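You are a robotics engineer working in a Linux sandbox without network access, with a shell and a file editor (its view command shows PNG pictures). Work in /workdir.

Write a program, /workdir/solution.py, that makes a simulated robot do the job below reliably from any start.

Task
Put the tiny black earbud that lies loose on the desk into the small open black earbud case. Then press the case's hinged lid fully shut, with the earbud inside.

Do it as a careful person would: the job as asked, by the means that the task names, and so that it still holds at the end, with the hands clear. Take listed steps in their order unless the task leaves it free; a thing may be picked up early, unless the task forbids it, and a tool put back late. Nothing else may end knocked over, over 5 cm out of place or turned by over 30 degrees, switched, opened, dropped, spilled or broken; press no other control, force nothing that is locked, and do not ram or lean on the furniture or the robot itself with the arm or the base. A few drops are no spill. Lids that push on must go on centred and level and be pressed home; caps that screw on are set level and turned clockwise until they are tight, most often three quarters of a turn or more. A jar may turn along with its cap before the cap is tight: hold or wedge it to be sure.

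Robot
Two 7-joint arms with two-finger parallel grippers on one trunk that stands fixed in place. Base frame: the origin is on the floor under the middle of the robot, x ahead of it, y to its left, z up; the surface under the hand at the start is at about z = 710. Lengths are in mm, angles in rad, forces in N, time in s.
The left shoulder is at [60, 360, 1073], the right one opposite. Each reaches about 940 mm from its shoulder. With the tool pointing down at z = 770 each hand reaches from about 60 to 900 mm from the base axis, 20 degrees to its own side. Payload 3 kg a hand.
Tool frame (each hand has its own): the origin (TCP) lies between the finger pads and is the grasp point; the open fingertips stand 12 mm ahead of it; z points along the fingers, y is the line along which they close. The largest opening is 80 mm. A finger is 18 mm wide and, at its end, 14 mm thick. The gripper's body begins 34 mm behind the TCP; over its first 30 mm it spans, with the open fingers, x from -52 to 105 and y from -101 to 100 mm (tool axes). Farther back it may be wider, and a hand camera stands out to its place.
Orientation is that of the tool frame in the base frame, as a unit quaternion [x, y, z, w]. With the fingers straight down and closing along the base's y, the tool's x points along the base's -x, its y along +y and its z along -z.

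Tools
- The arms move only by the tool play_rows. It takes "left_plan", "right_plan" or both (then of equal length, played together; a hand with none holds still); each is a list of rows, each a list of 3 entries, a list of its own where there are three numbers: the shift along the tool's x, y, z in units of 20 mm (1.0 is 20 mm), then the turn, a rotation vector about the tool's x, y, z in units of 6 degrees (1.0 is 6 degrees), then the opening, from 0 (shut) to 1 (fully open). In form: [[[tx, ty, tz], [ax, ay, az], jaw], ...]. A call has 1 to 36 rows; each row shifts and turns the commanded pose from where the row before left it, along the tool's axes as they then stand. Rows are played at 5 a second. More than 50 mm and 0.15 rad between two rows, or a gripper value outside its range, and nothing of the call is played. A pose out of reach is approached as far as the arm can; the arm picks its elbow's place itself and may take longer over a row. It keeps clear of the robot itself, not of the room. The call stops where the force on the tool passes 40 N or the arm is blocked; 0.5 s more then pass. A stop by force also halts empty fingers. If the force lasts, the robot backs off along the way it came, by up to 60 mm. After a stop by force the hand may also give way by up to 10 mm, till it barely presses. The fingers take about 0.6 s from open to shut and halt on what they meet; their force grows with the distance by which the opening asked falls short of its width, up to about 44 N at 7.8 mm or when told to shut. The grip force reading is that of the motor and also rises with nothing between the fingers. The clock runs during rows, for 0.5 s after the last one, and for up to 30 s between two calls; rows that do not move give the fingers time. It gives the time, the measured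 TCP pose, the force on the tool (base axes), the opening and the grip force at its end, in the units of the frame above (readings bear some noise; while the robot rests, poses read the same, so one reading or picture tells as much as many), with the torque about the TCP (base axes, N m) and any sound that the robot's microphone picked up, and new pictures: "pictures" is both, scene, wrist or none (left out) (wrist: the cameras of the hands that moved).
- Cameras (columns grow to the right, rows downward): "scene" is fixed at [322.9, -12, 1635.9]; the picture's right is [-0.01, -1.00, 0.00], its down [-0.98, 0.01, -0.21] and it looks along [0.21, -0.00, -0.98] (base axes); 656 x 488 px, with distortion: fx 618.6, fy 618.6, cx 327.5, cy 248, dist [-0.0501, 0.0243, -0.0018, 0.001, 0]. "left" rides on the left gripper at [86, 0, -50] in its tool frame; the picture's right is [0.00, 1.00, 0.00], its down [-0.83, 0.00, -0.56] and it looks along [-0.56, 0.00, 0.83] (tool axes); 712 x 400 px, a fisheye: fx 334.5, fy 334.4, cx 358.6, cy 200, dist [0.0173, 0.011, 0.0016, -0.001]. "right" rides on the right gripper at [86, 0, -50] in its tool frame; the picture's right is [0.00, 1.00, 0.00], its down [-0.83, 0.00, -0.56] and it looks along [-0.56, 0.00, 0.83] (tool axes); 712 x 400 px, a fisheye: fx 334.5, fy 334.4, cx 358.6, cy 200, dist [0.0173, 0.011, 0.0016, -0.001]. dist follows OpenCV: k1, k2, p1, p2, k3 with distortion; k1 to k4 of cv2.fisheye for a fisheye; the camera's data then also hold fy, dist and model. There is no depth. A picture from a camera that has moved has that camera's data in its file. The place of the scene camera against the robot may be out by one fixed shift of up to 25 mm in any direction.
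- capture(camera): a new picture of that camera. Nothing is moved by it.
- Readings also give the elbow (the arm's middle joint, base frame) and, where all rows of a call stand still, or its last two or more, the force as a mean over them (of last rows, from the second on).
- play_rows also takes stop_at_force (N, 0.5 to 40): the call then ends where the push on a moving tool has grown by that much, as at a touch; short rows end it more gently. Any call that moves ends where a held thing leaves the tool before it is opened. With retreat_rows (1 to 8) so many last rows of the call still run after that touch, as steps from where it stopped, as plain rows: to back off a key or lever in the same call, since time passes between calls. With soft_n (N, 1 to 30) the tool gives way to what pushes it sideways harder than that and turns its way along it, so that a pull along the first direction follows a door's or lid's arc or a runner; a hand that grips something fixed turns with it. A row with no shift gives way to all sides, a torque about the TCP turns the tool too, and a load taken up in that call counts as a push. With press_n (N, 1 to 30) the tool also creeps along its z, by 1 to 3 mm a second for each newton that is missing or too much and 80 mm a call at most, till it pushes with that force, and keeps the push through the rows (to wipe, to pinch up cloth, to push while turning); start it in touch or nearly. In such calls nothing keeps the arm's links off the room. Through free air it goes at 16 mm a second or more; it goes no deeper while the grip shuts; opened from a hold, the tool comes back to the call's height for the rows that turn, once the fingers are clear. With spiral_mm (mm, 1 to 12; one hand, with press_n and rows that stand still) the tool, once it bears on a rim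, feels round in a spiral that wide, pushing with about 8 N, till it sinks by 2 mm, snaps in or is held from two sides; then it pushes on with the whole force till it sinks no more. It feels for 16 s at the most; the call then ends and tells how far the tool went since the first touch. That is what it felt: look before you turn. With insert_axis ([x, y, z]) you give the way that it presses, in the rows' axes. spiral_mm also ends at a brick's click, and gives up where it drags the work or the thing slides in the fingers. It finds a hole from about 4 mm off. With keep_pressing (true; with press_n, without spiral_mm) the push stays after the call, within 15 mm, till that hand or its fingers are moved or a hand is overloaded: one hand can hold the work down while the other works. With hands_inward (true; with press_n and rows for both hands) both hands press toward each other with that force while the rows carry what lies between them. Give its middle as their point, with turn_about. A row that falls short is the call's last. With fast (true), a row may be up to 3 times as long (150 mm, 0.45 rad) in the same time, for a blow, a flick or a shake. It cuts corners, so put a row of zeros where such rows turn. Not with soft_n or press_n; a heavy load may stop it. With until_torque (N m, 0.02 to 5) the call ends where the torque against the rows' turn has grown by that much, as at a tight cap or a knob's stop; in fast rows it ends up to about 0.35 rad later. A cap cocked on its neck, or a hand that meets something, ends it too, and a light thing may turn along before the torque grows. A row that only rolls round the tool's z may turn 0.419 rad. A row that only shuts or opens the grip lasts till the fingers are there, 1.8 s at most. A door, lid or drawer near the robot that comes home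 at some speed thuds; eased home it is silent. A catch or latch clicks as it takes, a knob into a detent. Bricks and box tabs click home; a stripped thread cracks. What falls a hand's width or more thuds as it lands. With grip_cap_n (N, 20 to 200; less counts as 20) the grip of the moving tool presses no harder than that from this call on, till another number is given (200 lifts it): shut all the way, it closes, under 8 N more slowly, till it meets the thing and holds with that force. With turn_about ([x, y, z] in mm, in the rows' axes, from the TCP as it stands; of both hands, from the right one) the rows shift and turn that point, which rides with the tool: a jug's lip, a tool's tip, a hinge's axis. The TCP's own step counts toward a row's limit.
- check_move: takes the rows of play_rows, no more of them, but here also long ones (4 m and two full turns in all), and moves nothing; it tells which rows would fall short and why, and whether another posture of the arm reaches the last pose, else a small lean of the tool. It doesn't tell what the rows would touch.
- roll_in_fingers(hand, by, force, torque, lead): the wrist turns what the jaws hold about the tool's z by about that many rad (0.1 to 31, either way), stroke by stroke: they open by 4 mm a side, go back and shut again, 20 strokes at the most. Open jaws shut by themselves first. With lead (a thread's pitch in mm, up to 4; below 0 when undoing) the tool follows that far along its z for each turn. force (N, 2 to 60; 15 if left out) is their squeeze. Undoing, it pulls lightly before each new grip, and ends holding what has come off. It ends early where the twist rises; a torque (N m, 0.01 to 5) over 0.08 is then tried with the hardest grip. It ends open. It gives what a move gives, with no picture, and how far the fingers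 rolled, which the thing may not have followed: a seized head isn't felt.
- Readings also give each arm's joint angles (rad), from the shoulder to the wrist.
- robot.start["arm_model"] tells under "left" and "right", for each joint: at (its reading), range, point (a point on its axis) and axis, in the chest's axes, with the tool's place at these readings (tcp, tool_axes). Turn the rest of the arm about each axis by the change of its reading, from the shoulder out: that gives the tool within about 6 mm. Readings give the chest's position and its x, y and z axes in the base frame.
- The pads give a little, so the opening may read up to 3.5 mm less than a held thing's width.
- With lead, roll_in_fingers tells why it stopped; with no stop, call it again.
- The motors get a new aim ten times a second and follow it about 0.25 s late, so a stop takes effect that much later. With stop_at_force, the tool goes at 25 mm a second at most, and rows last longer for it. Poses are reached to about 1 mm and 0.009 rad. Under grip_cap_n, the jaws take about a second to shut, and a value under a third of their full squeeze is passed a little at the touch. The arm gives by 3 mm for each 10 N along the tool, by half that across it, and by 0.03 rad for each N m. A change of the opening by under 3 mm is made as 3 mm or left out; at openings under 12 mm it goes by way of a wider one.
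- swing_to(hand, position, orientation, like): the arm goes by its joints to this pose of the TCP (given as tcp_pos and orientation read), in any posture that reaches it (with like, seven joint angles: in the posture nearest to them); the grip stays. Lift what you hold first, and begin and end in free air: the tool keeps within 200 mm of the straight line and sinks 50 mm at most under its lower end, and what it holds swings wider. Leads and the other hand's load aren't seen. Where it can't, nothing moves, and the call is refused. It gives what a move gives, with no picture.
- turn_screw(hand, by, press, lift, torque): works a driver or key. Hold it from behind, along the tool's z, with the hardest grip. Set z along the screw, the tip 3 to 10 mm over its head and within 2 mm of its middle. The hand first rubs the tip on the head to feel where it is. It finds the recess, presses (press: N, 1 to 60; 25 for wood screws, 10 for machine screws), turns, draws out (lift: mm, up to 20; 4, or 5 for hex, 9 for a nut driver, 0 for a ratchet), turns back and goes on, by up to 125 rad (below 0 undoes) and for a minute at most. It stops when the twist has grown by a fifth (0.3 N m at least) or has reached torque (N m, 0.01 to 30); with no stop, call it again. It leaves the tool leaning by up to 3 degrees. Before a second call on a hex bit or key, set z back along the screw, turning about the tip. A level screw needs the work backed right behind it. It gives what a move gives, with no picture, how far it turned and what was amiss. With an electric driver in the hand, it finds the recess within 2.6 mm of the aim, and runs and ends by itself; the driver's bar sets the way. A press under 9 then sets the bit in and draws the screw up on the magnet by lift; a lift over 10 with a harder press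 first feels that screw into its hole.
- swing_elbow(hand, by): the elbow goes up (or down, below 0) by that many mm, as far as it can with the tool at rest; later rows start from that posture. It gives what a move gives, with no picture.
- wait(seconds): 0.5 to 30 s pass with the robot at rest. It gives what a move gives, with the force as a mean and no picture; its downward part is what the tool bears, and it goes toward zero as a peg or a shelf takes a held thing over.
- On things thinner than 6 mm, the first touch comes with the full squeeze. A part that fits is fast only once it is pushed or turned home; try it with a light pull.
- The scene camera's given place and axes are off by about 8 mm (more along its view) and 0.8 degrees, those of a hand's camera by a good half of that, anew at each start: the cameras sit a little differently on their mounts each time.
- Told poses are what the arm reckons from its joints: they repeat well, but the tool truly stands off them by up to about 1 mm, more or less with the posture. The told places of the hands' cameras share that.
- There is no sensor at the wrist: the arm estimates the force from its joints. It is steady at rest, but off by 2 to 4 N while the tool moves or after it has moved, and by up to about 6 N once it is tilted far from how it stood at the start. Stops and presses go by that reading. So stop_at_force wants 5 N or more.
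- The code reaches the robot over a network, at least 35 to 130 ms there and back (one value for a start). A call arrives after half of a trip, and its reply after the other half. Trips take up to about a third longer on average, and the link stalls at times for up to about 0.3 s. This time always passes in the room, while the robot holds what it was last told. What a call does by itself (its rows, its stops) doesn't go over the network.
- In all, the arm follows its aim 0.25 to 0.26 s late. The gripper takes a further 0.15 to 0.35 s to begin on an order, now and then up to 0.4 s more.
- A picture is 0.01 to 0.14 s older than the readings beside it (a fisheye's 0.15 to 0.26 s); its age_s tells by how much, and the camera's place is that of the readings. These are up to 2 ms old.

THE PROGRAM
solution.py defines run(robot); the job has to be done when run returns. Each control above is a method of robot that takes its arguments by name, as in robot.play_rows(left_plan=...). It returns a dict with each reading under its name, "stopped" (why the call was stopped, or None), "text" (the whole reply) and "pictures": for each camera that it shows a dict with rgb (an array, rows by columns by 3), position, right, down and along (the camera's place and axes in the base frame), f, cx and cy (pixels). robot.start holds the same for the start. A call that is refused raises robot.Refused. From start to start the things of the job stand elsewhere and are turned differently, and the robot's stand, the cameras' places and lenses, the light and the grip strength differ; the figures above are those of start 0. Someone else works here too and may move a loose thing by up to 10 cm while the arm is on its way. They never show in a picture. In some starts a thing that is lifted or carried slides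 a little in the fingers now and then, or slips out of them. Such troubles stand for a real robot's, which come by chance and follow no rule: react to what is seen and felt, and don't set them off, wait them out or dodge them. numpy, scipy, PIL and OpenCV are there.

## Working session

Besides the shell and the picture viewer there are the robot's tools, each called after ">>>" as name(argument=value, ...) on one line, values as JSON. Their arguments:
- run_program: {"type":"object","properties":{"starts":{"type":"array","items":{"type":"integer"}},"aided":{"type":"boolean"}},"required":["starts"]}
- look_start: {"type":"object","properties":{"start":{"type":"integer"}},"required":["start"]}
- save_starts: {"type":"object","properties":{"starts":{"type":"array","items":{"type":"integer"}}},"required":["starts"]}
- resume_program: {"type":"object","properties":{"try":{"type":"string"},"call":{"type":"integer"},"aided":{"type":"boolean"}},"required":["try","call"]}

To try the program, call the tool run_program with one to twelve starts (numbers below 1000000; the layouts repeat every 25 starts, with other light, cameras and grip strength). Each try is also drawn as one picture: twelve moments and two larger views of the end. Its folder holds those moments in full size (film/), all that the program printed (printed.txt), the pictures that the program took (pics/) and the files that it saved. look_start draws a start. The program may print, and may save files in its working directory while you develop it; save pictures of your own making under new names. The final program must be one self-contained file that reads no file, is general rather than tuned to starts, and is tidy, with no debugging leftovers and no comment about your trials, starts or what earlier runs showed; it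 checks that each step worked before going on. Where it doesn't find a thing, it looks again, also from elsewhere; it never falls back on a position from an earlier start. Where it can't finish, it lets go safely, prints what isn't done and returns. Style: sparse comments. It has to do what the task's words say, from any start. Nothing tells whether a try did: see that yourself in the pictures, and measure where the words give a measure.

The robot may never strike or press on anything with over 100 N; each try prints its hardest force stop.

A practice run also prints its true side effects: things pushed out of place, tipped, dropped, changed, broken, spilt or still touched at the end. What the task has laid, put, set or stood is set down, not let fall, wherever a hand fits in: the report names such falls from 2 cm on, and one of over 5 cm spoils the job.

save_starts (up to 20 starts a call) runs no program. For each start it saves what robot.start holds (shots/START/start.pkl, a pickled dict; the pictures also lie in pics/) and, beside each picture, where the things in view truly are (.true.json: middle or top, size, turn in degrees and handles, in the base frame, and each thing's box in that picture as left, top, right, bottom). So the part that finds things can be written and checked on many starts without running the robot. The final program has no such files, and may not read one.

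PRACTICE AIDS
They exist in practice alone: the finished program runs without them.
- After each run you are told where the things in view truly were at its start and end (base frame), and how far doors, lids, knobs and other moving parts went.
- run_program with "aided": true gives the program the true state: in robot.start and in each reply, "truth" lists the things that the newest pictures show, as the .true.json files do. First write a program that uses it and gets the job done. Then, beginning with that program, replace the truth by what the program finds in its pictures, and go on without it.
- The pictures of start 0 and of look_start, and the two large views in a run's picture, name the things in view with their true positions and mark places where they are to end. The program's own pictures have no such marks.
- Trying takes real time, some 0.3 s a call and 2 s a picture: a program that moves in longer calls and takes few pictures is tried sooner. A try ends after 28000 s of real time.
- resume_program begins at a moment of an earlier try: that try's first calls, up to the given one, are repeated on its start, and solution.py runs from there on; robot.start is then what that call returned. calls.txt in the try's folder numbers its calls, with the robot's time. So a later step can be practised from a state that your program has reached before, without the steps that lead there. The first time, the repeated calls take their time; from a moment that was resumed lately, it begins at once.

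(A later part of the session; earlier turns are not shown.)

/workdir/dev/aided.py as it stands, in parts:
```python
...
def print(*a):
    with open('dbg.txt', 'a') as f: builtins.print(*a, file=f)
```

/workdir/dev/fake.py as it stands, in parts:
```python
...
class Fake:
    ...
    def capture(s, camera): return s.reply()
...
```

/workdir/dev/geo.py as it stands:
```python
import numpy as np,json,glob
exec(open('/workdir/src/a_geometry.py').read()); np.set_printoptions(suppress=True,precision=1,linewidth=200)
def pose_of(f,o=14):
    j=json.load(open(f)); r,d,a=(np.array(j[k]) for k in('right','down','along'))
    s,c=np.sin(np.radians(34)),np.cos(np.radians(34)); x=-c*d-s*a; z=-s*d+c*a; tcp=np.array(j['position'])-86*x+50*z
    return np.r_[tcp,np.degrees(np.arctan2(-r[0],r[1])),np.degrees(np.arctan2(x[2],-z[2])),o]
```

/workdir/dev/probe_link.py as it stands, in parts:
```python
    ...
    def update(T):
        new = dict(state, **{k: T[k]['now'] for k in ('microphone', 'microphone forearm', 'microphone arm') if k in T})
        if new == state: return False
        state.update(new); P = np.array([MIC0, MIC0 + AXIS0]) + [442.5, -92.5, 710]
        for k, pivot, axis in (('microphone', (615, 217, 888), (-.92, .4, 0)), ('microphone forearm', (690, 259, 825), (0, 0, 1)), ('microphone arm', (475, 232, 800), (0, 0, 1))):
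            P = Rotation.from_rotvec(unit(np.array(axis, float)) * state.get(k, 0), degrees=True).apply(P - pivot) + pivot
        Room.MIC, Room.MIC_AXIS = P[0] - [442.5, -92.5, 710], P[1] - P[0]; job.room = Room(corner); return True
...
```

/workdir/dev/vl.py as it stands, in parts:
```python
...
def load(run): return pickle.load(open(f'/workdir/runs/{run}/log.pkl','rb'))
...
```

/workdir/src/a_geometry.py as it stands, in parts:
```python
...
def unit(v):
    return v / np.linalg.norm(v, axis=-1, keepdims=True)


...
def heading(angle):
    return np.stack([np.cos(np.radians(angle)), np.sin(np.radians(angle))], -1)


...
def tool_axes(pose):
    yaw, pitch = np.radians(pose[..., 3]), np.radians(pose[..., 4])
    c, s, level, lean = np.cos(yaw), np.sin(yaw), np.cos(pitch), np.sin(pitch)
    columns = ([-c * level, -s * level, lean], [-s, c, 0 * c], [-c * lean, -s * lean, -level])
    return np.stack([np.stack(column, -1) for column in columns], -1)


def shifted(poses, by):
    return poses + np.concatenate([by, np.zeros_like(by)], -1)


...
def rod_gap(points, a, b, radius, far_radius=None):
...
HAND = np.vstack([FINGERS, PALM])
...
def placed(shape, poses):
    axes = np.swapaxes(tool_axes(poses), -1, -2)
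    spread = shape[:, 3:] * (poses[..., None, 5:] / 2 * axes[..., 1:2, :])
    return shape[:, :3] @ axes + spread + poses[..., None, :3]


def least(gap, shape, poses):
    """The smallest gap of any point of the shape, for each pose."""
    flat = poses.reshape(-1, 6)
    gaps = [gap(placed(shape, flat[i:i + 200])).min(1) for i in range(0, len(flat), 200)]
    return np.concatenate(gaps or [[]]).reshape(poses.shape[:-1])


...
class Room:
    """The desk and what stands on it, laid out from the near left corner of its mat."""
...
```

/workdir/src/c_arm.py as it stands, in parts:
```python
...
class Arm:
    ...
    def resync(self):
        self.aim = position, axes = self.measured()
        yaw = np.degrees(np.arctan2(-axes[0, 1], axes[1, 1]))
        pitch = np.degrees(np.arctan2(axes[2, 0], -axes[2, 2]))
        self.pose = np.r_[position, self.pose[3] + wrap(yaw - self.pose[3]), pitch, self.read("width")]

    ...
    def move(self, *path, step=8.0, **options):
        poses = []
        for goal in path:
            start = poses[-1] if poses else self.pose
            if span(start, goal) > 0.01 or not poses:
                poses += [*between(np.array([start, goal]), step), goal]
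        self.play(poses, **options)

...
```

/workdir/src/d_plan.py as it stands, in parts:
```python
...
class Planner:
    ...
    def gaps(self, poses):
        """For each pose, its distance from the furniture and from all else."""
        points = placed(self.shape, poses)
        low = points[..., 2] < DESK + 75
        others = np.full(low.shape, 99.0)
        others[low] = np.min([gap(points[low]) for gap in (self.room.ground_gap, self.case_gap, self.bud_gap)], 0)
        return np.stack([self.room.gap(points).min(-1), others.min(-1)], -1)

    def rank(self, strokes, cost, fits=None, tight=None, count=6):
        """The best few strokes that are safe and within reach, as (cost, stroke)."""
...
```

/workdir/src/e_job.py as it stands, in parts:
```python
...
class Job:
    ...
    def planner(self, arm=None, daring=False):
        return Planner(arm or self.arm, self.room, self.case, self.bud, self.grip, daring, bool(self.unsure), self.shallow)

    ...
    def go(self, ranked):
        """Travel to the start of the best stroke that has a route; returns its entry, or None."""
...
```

View /workdir/runs/056_start646/film.png

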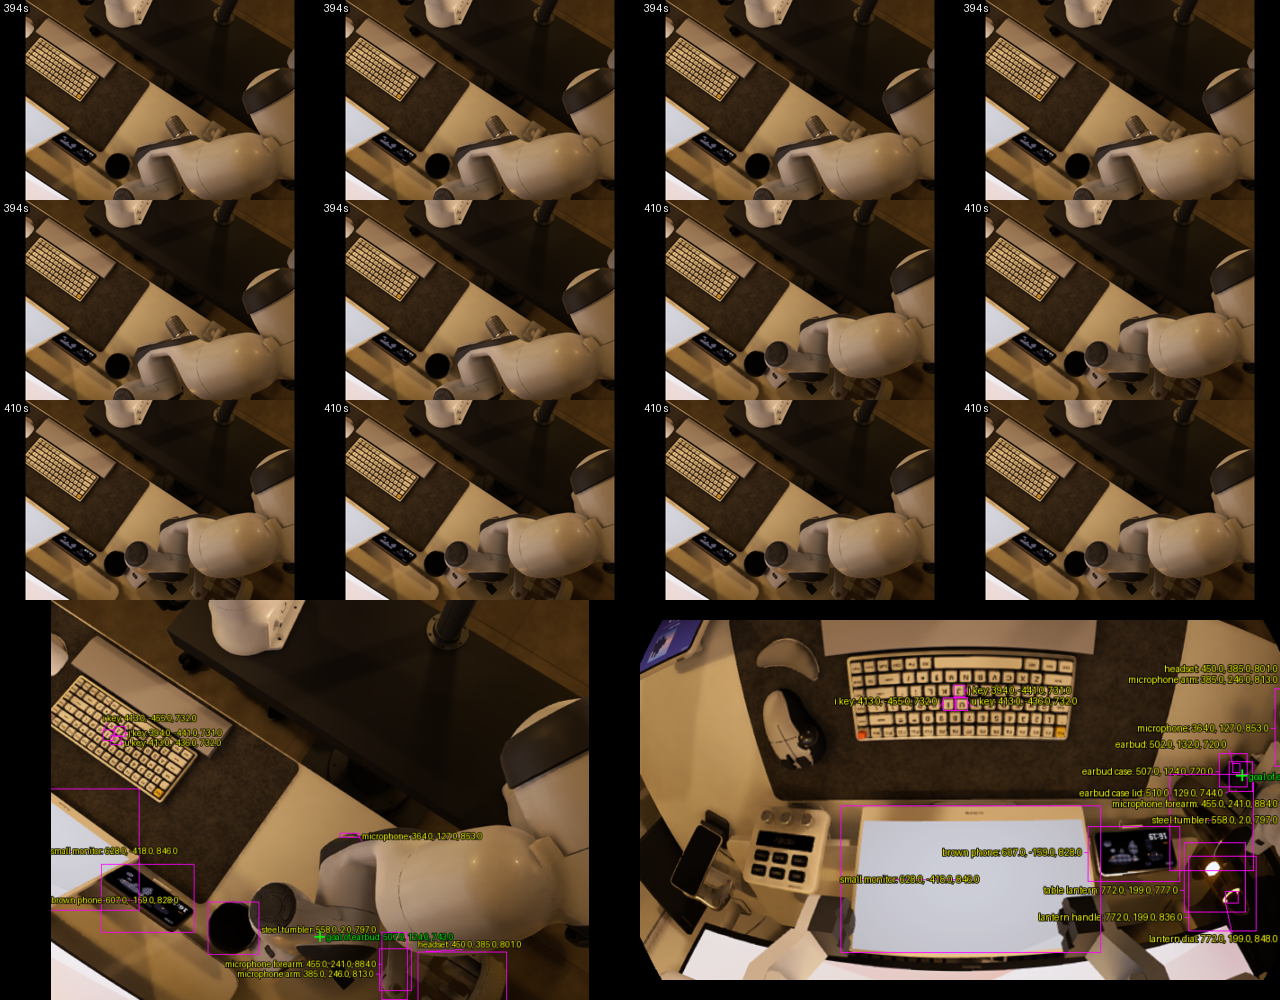

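```bash
cd /workdir; python - <<'E'
import json,glob
seen={}
for f in glob.glob('shots/21/pics/*.true.json')+glob.glob('shots/21/*.true.json'):
    d=json.load(open(f)); d=d if isinstance(d,list) else d.get('things',d)
    for t in d:
        if 'tumbler' in t['name'] or 'microphone' in t['name']: seen[t['name']]=t
for t in seen.values(): print(t)
E
cat dev/probe_hull.py | head -60; cat dev/hullfit.py | head -40; cat dev/tum.py | head -30
```

```text
{'name': 'microphone forearm', 'centre': [456.0, 240.0, 884.0], 'moves': 'turns', 'axis': [0.0, 0.0, 1.0], 'pivot': [490.0, 259.0, 825.0], 'now': -0.0, 'shut_open': [-40.0, 60.0], 'box': [76, -194, 318, 14]}
{'name': 'steel tumbler', 'centre': [561.0, 6.0, 796.0], 'size': [82.0, 80.0, 172.0], 'yaw': -90.0, 'tilt': 0, 'foot_top_z': [710.0, 882.0], 'box': [-36, 20, 131, 173]}
{'name': 'microphone arm', 'centre': [385.0, 246.0, 813.0], 'handles': [[383.0, 245.0, 812.0]], 'moves': 'turns', 'axis': [0.0, 0.0, 1.0], 'pivot': [275.0, 232.0, 800.0], 'now': 0.0, 'shut_open': [-50.0, 15.0], 'box': [189, -194, 327, -11]}
{'name': 'microphone mute button', 'centre': [371.0, 140.0, 893.0], 'handles': [[371.0, 140.0, 895.0]], 'moves': 'slides', 'axis': [0.09, 0.21, -0.97], 'now': -0.0, 'shut_open': [0.0, 2.0]}


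# ---- dev: bring hand parts to a small model gap from the microphone and see whether it moves
import pickle
GAP, TRIALS = 2.0, 90
def run(robot):
    rng = np.random.default_rng(int(robot.start['left_tcp_pos'][0]))
    job = Job(robot)
    for arm in job.arms: arm.move(arm.home, step=35); arm.calibrated = True
    def truth():
        T = {}
        for cam in ('left', 'scene', 'right'):
            T.update({t['name']: t for t in robot.capture(camera=cam)['truth']})
            if all(k in T for k in ('microphone', 'microphone arm')): break
        return T
    T = {t['name']: t for t in robot.start['truth']}; off = np.round((np.array(T['microphone']['centre']) - [564, 124, 860]) / 50) * 50
    corner = np.array([442.5 + off[0], -92.5 + off[1], 710, 0])
    c, b = T['earbud case'], T['earbud']
    job.case, job.bud = np.array([*c['centre'][:2], 710, c['yaw'], 100.]), np.array([*b['centre'][:2], 710, b['yaw']], float)
    MIC0, AXIS0, state = Room.MIC.copy(), Room.MIC_AXIS.copy(), {}
    def update(T):
        new = dict(state, **{k: T[k]['now'] for k in ('microphone', 'microphone forearm', 'microphone arm') if k in T})
        if new == state: return False
        state.update(new); P = np.array([MIC0, MIC0 + AXIS0]) + [442.5, -92.5, 710]
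        for k, pivot, axis in (('microphone', (615, 217, 888), (-.92, .4, 0)), ('microphone forearm', (690, 259, 825), (0, 0, 1)), ('microphone arm', (475, 232, 800), (0, 0, 1))):
            P = Rotation.from_rotvec(unit(np.array(axis, float)) * state.get(k, 0), degrees=True).apply(P - pivot) + pivot
        Room.MIC, Room.MIC_AXIS = P[0] - [442.5, -92.5, 710], P[1] - P[0]; job.room = Room(corner); return True
    update(T)
    DENSE = HAND
    def mic_gap(p):
        p, m, a = to_local(p, corner), Room.MIC, Room.MIC_AXIS
        return np.minimum(rod_gap(p, m + 75 * a, m + 63 * a, 21, 28), rod_gap(p, m + 63 * a, m - 65 * a, 28))
    def grad(p): return unit(np.stack([mic_gap(p + e) - mic_gap(p - e) for e in np.eye(3)], -1))
    def contact(poses):
        P = placed(DENSE, poses); g = mic_gap(P); i = g.argmin(1); r = np.arange(len(poses)); return P[r, i], g[r, i], grad(P[r, i])
    done, out = np.zeros((0, 3)), []
    for trial in range(TRIALS):
        n = 2500; poses = np.c_[corner[:2] + rng.uniform([0, 40], [190, 230], (n, 2)), rng.uniform(730, 830, n), rng.uniform(-180, 180, n), rng.uniform(-48, 48, n), np.full(n, 40.)]
        poses = poses[contact(poses)[1] > -6]
        for _ in range(4):
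            p, g, nrm = contact(poses); poses = shifted(poses, nrm * (GAP - g)[:, None])
        p, g, nrm = contact(poses); pl = job.planner(); gaps = pl.gaps(poses)
        ok = (np.abs(g - GAP) < .3) & (gaps[:, 1] > 12) & (gaps[:, 0] > GAP - 2) & (poses[:, 2] < 860)
        poses, p, nrm = poses[ok], p[ok], nrm[ok]
        tool = np.einsum('nij,ni->nj', tool_axes(poses), p - GAP * nrm - poses[:, :3]); tn = np.einsum('nij,ni->nj', tool_axes(poses), -nrm)
        far = np.linalg.norm(tool[:, None] - done, axis=-1).min(1, initial=60)
        cost = (60 - far) * 3 + 200 * (tool[:, 2] < -230) + 200 * (tool[:, 2] > -30) - 45 * (np.abs(tool[:, 0]) > 30) * (tool[:, 2] > -108)
        strokes = np.stack([shifted(poses, nrm * 24), poses], 1)
        keep = least(job.room.gap, HAND, strokes[:, 0]) > 17; keep &= np.linalg.norm(tool, axis=1) > 0
        top = np.flatnonzero(keep)[np.argsort(cost[keep])[:150]]
        try:
            entry = job.go(pl.rank(strokes[top], cost[top], tight=0.01))
            if not entry: continue
            hover, goal = entry[1]; k = np.linalg.norm(poses[:, :3] - goal[:3], axis=1).argmin()
            job.arm.move(goal, step=4, hold=2); f = job.arm.read('ft_force'); real = job.arm.read('tcp_pos')
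            job.arm.move(hover, step=8)
        except Retry as e:
            print('retry', e); job.arm.resync(); continue
        T = truth(); c = T.get('earbud case')
        if c and np.linalg.norm(c['centre'][:2] - job.case[:2]) + abs(wrap(c['yaw'] - job.case[3])) > 1.5: print('CASE', trial, goal.round(0), c['centre'], c['yaw']); job.case[:4] = [*c['centre'][:2], 710, c['yaw']]
exec(open('/workdir/dev/geo.py').read())
import pickle,sys
D=[d for f in sorted(glob.glob('/workdir/runs/*/hull.pkl')) for d in pickle.load(open(f,'rb'))]
def gaps(shape,d):
    p=to_local(placed(shape,d['pose'][None])[0],d['corner']); m,a=d['mic'],d['axis']
    g=np.minimum(rod_gap(p,m+75*a,m+63*a,21,28),rod_gap(p,m+63*a,m-65*a,28)); return g.min(),shape[g.argmin(),:3]
def hull(points,step=3):
    h=spatial.ConvexHull(points); out=[]
    for a,b,c in points[h.simplices]:
        n=int(max(np.linalg.norm(b-a),np.linalg.norm(c-a))/step)+2; u,v=combine(np.linspace(0,1,n),np.linspace(0,1,n)).T; k=u+v<=1.001
        out.append(a+u[k,None]*(b-a)+v[k,None]*(c-a))
    return np.unique(np.vstack(out).round(0),axis=0)
def show(shapes):
    for i,d in enumerate(D):
        r=[gaps(marked(s,0) if s.shape[1]==3 else s,d) for s in shapes]
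        if d['moved'] or min(g for g,_ in r)<-1: print(i,'M' if d['moved'] else '-',' | '.join('%5.1f %s'%(g,p.round(0).astype(int)) for g,p in r))
exec(open('/workdir/dev/geo.py').read())
OFF={0:(0,0),1:(0,0),2:(-50,-50),3:(0,50),4:(50,-50),5:(300,0),6:(0,50),7:(0,50),8:(50,0),9:(-100,0),10:(-50,0),11:(0,0),12:(-50,-50),13:(-50,50),14:(-250,-50),15:(-100,-100),16:(100,0),17:(-200,0),18:(0,50),19:(-200,100),20:(0,50),21:(-200,0),22:(-50,50),23:(0,0),24:(0,-50)}
def proj(j,P):
    R=np.array([j[k] for k in('right','down','along')]); r=(P-j['position'])@R.T; rad=np.hypot(r[:,0],r[:,1])[:,None]; a=np.arctan2(rad,r[:,2:]); k=np.r_[np.array(j['dist'])[::-1],1]
    return np.array([j['cx'],j['cy']])+np.array([j['f'],j['fy']])*r[:,:2]*a*np.polyval(k,a**2)/rad
tiles=[];cands=[]
for f in sorted(glob.glob('/workdir/runs/03[01]_start*/pics/*_right.json')):
    n=int(f.split('start')[1].split('/')[0])%25; j=json.load(open(f)); c=np.r_[761+OFF[n][0],6+OFF[n][1],0]
    rim,foot=circle(42,882,60)+c,circle(31,710,40)+c; p=proj(j,np.vstack([rim,foot]))
    if p[:,0].min()>60 and p[:,0].max()<650 and p[:,1].min()>5 and p[:,1].max()<395: cands.append((np.linalg.norm(np.array(j['position'])-c-[0,0,882]),f,p,j['position'][2]))
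cands.sort(key=lambda c:c[0]); print(len(cands))
for d,f,p,z in cands[:6]+cands[8:32:4]:
    im=cv2.imread(f[:-4]+'png'); im=(255*(im/255)**.55).astype(np.uint8); m=(p.min(0)+p.max(0))/2; s=300/(np.ptp(p,axis=0).max()+30)
    M=np.array([[s,0,160-s*m[0]],[0,s,160-s*m[1]]]); t=cv2.warpAffine(im,M,(320,320),flags=cv2.INTER_CUBIC)
    for q in p@M[:,:2].T+M[:,2]: cv2.circle(t,tuple(q.round().astype(int)),1,(0,255,0),-1)
    cv2.putText(t,'%.0f z%.0f'%(d,z),(4,14),0,.5,(0,255,255)); tiles.append(t)
cv2.imwrite('/workdir/dev_a.png',np.vstack([np.hstack(tiles[i:i+4]) for i in (0,4,8)]))
```

View /workdir/runs/056_start646/film/11_410s.png

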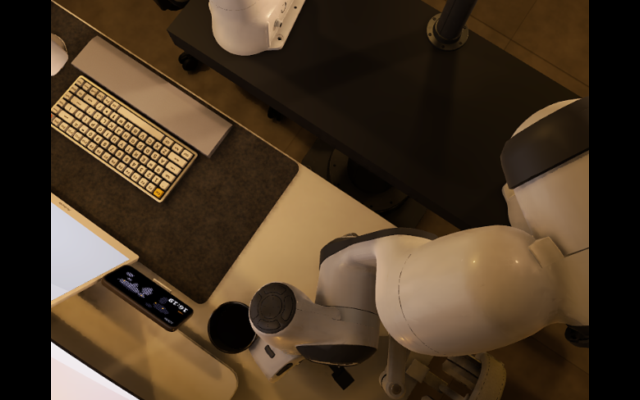

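```bash
cd /workdir; cat > dev/probe_tum.py <<'E'


# ---- dev: bring hand parts to a small model gap from the tumbler and see whether it moves
def run(robot):
    np.set_printoptions(suppress=True, precision=0, linewidth=200)
    rng = np.random.default_rng(1); job = Job(robot)
    for arm in job.arms: arm.move(arm.home, step=35); arm.calibrated = True
    def truth():
        T = {}
        for cam in ('scene', job.arm.side, 'left'):
            T.update({t['name']: t for t in robot.capture(camera=cam)['truth']})
            if 'steel tumbler' in T: return T['steel tumbler']
    T = {t['name']: t for t in robot.start['truth']}
    corner = np.array([242.5, -92.5, 710, 0]); job.room = Room(corner)
    c, b = T['earbud case'], T['earbud']
    job.case, job.bud = np.array([*c['centre'][:2], 710, c['yaw'], 100.]), np.array([*b['centre'][:2], 710, b['yaw']], float)
    at = np.array([561., 6, 710]); done = np.zeros((0, 3))
    gap = lambda p: rod_gap(p, at, at + [0, 0, 172], 30, 40)
    def contact(poses):
        P = placed(HAND, poses); g = gap(P); i = g.argmin(1); r = np.arange(len(poses)); p = P[r, i]
        return p, g[r, i], unit((p - at) * [1, 1, 0])
    for trial in range(26):
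        GAP = 2.0; n = 3000
        poses = np.c_[at[:2] + heading(rng.uniform(150, 240, n)) * rng.uniform(90, 170, (n, 1)), rng.uniform(735, 775, n), rng.uniform(-180, 180, n), rng.uniform(-20, 20, n), np.full(n, 50.)]
        poses = poses[contact(poses)[1] > -15]
        for _ in range(5):
            p, g, nrm = contact(poses); poses = shifted(poses, nrm * (GAP - g)[:, None])
        p, g, nrm = contact(poses); pl = job.planner(); gaps = pl.gaps(poses)
        ok = (np.abs(g - GAP) < .3) & (gaps[:, 1] > 9) & (gaps[:, 0] > -25)
        poses, p, nrm = poses[ok], p[ok], nrm[ok]
        tool = np.einsum('nij,ni->nj', tool_axes(poses), p - poses[:, :3])
        cost = (60 - np.linalg.norm(tool[:, None] - done, axis=-1).min(1, initial=60)) * 3
        if trial < 3: cost = 3 * np.linalg.norm(tool - [(-22, 86, -118), (-22, 70, -118), (-22, 102, -60)][trial], axis=1)
        hover = shifted(poses, nrm * 22); keep = least(job.room.gap, HAND, hover) > 16
        top = np.flatnonzero(keep)[np.argsort(cost[keep])[:100]]
        try:
            entry = job.go(pl.rank(hover[top, None], cost[top]))
            if not entry: continue
            h = entry[1][0]; k = np.linalg.norm(hover[:, :3] - h[:3], axis=1).argmin()
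            job.arm.move(shifted(h, -nrm[k] * 22), step=4, hold=2); t1 = truth()
            job.arm.move(h, step=8)
        except Retry as e:
            print('retry', e); job.arm.resync(); continue
        t2 = truth(); done = np.vstack([done, tool[k]])
        print(trial, poses[k], 'tool', tool[k], 'z', round(p[k, 2]), 'during', t1 and (np.array(t1['centre']) - at - [0, 0, 86], t1['tilt']), 'after', t2 and np.array(t2['centre']) - at - [0, 0, 86])
        if t2: at[:2] = t2['centre'][:2]
        if np.linalg.norm(at[:2] - [561, 6]) > 25: break
E
cat src/a_geometry.py src/b_vision.py src/c_arm.py src/d_plan.py src/e_job.py dev/probe_tum.py > solution.py
```

```text
(no output)
```

>>> run_program(starts=[21], aided=true)

```text
start 21: the program ran to its end; ended at 271 s after 132 calls; force stops 0; side effects: none; picture: runs/057_start21/film.png
truly, at the start (base frame, mm): earbud middle [363.0, -70.0, 716.0], turned 152.0 degrees; earbud case middle [487.0, 107.0, 720.0], turned -45.0 degrees; earbud case lid middle [506.0, 126.0, 747.0], turned to 100.0 degrees (shut 0.0, open 100.0); brown phone middle [607.0, -159.0, 828.0], turned 1.0 degrees; microphone forearm middle [456.0, 240.0, 884.0], turned to -0.0 degrees (shut -40.0, open 60.0); small monitor middle [628.0, -418.0, 846.0], turned to -0.0 degrees (shut 0.0, open 20.0); lantern dial middle [772.0, 199.0, 848.0], turned to 120.0 degrees (shut 0.0, open 180.0); lantern handle middle [772.0, 199.0, 836.0], turned to 0.0 degrees (shut -80.0, open 80.0); steel tumbler middle [561.0, 6.0, 796.0], turned -90.0 degrees; headset middle [450.0, 385.0, 801.0], turned -90.0 degrees; esc key middle [451.0, -294.0, 734.0], slid to -0.0 (shut 0.0, open 3.0); microphone arm middle [385.0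, 246.0, 813.0], turned to 0.0 degrees (shut -50.0, open 15.0); function one key middle [451.0, -313.0, 734.0], slid to -0.0 (shut 0.0, open 3.0); tick key middle [432.0, -294.0, 733.0], slid to -0.0 (shut 0.0, open 3.0); function two key middle [451.0, -332.0, 734.0], slid to -0.0 (shut 0.0, open 3.0); microphone mute button middle [371.0, 140.0, 893.0], slid to -0.0 (shut 0.0, open 2.0)
truly, at the end (base frame, mm): earbud middle [363.0, -70.0, 716.0], turned 152.0 degrees; earbud case middle [487.0, 107.0, 720.0], turned -45.0 degrees; earbud case lid middle [506.0, 126.0, 747.0], turned to 100.0 degrees (shut 0.0, open 100.0); steel tumbler middle [561.0, 6.0, 796.0], turned -90.0 degrees; brown phone middle [607.0, -159.0, 828.0], turned 1.0 degrees; microphone middle [364.0, 124.0, 860.0], turned to -0.0 degrees (shut -10.0, open 45.0); microphone mute button middle [371.0, 140.0, 893.0], slid to -0.0 (shut 0.0, open 2.0); microphone forearm middle [456.0, 240.0, 884.0], turned to -0.0 degrees (shut -40.0, open 60.0); microphone arm middle [385.0, 246.0, 813.0], turned to 0.0 degrees (shut -50.0, open 15.0); headset middle [450.0, 385.0, 801.0], turned -90.0 degrees; table lantern middle [772.0, 199.0, 777.0], turned -98.0 degrees; lantern handle middle [772.0, 199.0, 836.0], turned to 0.0 degrees (shut -80.0, open 80.0); lantern dial middle [772.0, 199.0, 848.0], turned to 120.0 degrees (shut 0.0, open 180.0); felt desk mat middle [413.0, -442.0, 711.0], turned -90.0 degrees; small monitor middle [628.0, -418.0, 846.0], turned to -0.0 degrees (shut 0.0, open 20.0)
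truly, parts that move: earbud case lid turns from 0 (shut) to 100 (open) degrees: 100 at the start, 100 to 100 on the way, 100 at the end; microphone forearm turns from -40 (shut) to 60 (open) degrees: -0 at the start, -0 to -0 on the way, -0 at the end; small monitor turns from 0 (shut) to 20 (open) degrees: -0 at the start, -0 to -0 on the way, -0 at the end; lantern dial turns from 0 (shut) to 180 (open) degrees: 120 at the start, 120 to 120 on the way, 120 at the end; lantern handle turns from -80 (shut) to 80 (open) degrees: 0 at the start, 0 to 0 on the way, 0 at the end; esc key slides from 0 (shut) to 3 (open) mm: -0 at the start, -0 to -0 on the way, -0 at the end; microphone arm turns from -50 (shut) to 15 (open) degrees: 0 at the start, 0 to 0 on the way, 0 at the end; function one key slides from 0 (shut) to 3 (open) mm: -0 at the start, -0 to -0 on the way, -0 at the end
46.   -0. -132.] z 870 during (array([0., 0., 0.]), 0) after [0. 0. 0.]
5 [466. -13. 747.  65.  -8.  50.] tool [ -33.  -69. -110.] z 860 during (array([0., 0., 0.]), 0) after [0. 0. 0.]
6 [450.  -3. 757.  68. -13.  50.] tool [ -22. -103.  -34.] z 795 during (array([0., 0., 0.]), 0) after [0. 0. 0.]
7 [424. -41. 775. 114.   6.  50.] tool [  22. -103. -101.] z 878 during (array([0., 0., 0.]), 0) after [0. 0. 0.]
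8 [463.  11. 765. 142.  15.  50.] tool [106. -15. -85.] z 874 during (array([0., 0., 0.]), 0) after [0. 0. 0.]
9 [ 469.  -15.  736. -112.    4.   50.] tool [ 22.  70. -34.] z 772 during (array([0., 0., 0.]), 0) after [0. 0. 0.]
10 [ 449.  -82.  742. -172.  -18.   50.] tool [  33.  -69. -158.] z 881 during (array([0., 0., 0.]), 0) after [0. 0. 0.]
11 [ 462.  -61.  737. -120.  -15.   50.] tool [  41.   20. -154.] z 874 during (array([0., 0., 0.]), 0) after [0. 0. 0.]
12 [429. -69. 737.  72.  16.  50.] tool [ -29.  -91. -158.] z 881 during (array([0., 0., 0.]), 0) after [0. 0. 0.]
13 [478. -36. 743. 149.  12.  50.] tool [ 22. -71. -34.] z 780 during (array([0., 0., 0.]), 0) after [0. 0. 0.]
14 [466.  36. 771. 121.   0.  50.] tool [  38.  -48. -110.] z 881 during (array([0., 0., 0.]), 0) after [0. 0. 0.]
15 [474. -42. 770.  53.   3.  50.] tool [-53. -17. -85.] z 852 during (array([0., 0., 0.]), 0) after [0. 0. 0.]
16 [ 472. -107.  774.  -36.   15.   50.] tool [  22.  102. -101.] z 878 during (array([0., 0., 0.]), 0) after [0. 0. 0.]
17 [ 479.  -71.  755. -109.   17.   50.] tool [106.  15. -50.] z 834 during (array([0., 0., 0.]), 0) after [0. 0. 0.]
18 [450. -31. 741. -11.  14.  50.] tool [ -29.   36. -154.] z 883 during (array([0., 0., 0.]), 0) after [0. 0. 0.]
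19 [498. -65. 769.  -6.  -6.  50.] tool [-22.  70. -34.] z 805 during (array([0., 0., 0.]), 0) after [0. 0. 0.]
20 [448. -69. 740.  60.  17.  50.] tool [ -38.  -48. -158.] z 880 during (array([0., 0., 0.]), 0) after [0. 0. 0.]
21 [424. -29. 766.  88.  -4.  50.] tool [ -22. -103. -101.] z 869 during (array([0., 0., 0.]), 0) after [0. 0. 0.]
22 [ 487.  -56.  746. -106.   -2.   50.] tool [ 72.  15. -85.] z 829 during (array([0., 0., 0.]), 0) after [0. 0. 0.]
23 [ 464.  -25.  740. -113.   -2.   50.] tool [  22.   70. -118.] z 857 during (array([0., 0., 0.]), 0) after [0. 0. 0.]
24 [441. -69. 766. 127.  17.  50.] tool [  22. -103.  -51.] z 821 during (array([0., 0., 0.]), 0) after [0. 0. 0.]
25 [482. -12. 774.  60.  -8.  50.] tool [-22. -56. -34.] z 811 during (array([1., 1., 0.]), 1) after [0. 0. 0.]
```

```bash
cd /workdir; cp solution_final_v9.py solution.py
```

```text
(no output)
```

```bash
cd /workdir; head -12 runs/057_start21/printed.txt; grep -n "def put_back" -A45 src/e_job.py; awk 'length>124{print FILENAME": "FNR": "length}' src/*.py
```

```text
0 [510. -98. 766.  18.   9.  50.] tool [ -22.   86. -118.] z 879 during (array([0., 0., 0.]), 0) after [0. 0. 0.]
1 [493. -72. 758.   3.   4.  50.] tool [ -22.   70. -118.] z 874 during (array([0., 0., 0.]), 0) after [0. 0. 0.]
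2 [ 490. -116.  773.  -24.  -13.   50.] tool [-22. 102. -68.] z 844 during (array([0., 0., 0.]), 0) after [0. 0. 0.]
3 [492. -38. 771.  -1. -12.  50.] tool [-53.  17. -47.] z 828 during (array([0., 0., 0.]), 0) after [0. 0. 0.]
4 [470. -42. 745.  28.   7.  50.] tool [ -46.   -0. -132.] z 870 during (array([0., 0., 0.]), 0) after [0. 0. 0.]
5 [466. -13. 747.  65.  -8.  50.] tool [ -33.  -69. -110.] z 860 during (array([0., 0., 0.]), 0) after [0. 0. 0.]
6 [450.  -3. 757.  68. -13.  50.] tool [ -22. -103.  -34.] z 795 during (array([0., 0., 0.]), 0) after [0. 0. 0.]
7 [424. -41. 775. 114.   6.  50.] tool [  22. -103. -101.] z 878 during (array([0., 0., 0.]), 0) after [0. 0. 0.]
8 [463.  11. 765. 142.  15.  50.] tool [106. -15. -85.] z 874 during (array([0., 0., 0.]), 0) after [0. 0. 0.]
9 [ 469.  -15.  736. -112.    4.   50.] tool [ 22.  70. -34.] z 772 during (array([0., 0., 0.]), 0) after [0. 0. 0.]
10 [ 449.  -82.  742. -172.  -18.   50.] tool [  33.  -69. -158.] z 881 during (array([0., 0., 0.]), 0) after [0. 0. 0.]
11 [ 462.  -61.  737. -120.  -15.   50.] tool [  41.   20. -154.] z 874 during (array([0., 0., 0.]), 0) after [0. 0. 0.]
304:    def put_back(self):
305-        try:
306-            self.carry(*self.approach("put the case back", "case", lambda planner: planner.returns(self.home)))
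307-        except OutOfReach:
308-            if self.regrips > 1:
309-                raise
310-            self.regrips += 1
311-            self.carry(*self.approach("put the case back", "case", lambda planner: planner.regrips(self.home) or planner.rescues(self.home)))
312-
313-    def recover(self):
314-        """Let go of anything but a well held earbud, back out, and trust no place."""
315-        self.shaken, way_back, self.way_back = False, self.way_back, None
316-        self.arm.rest()
317-        width = self.arm.read("width")
318-        if self.arm.squeezing and (self.grip is None or width < 8):
319-            self.grip, self.hunch = None, 0.15 * (np.linalg.norm(self.arm.pose[:2] - self.case[:2]) < 45)
320-            self.arm.release(min(width + 10, 80))
321-        if self.grip is None or not self.ill_held:
322-            self.unsure |= {"case"} if self.stowed or self.grip else {"case", "earbud"}
323-        if way_back is None:
324-            way_back = dipping(self.arm.pose[None], max(DESK + 48 - self.arm.pose[2], 0))[0, 0]
325-        self.arm.move(opened(way_back, self.arm.pose[5]))
326-
327-    # What comes next
328-
329-    def left_to_do(self):
330-        astray = self.case is not None and stray(self.case, self.home) > 0.86
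331-        steps = [(not self.stowed, "the earbud is not in the case", self.fetch if self.grip is None else self.deliver),
332-                 (not self.latched or self.case[4] > AJAR, "the lid is not shut", self.close),
333-                 (astray, "the case is out of its place", self.put_back)]
334-        return [step[1:] for step in steps if step[0]]
335-
336-    def next_step(self):
337-        needs = [(self.shaken, self.recover), (self.room is None, self.find_desk),
338-                 (not self.arm.calibrated, self.calibrate), (self.unsure, self.survey)]
339-        return next(iter([step for needed, step in needs if needed] + [step for _, step in self.left_to_do()]), None)
340-
341-    def work(self):
342-        patience = 70
343-        while patience > 0 and (step := self.next_step()):
344-            patience -= 1
345-            try:
346-                step()
347-            except Retry as trouble:
348-                print(f"Trying again: {trouble}.")
349-                self.shaken, self.cramped = True, isinstance(trouble, OutOfReach)
src/e_job.py: 311: 141
```

```bash
cd /workdir; diff solution.py solution_final_v9.py && echo same; wc -l solution.py; cat dev/build.sh
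```

```text
same
1552 solution.py
#!/bin/bash
cd /workdir
case $1 in
 aided) cat src/a_geometry.py src/c_arm.py src/d_plan.py src/e_job.py dev/aided.py > solution.py;;
 rec) cat src/a_geometry.py src/b_vision.py src/c_arm.py src/d_plan.py src/e_job.py dev/rec.py > solution.py;;
 inject) cat src/a_geometry.py src/b_vision.py src/c_arm.py src/d_plan.py src/e_job.py dev/rec.py dev/inject.py > solution.py;;
 final) cat src/a_geometry.py src/b_vision.py src/c_arm.py src/d_plan.py src/e_job.py > solution.py;;
esac
wc -l solution.py
```

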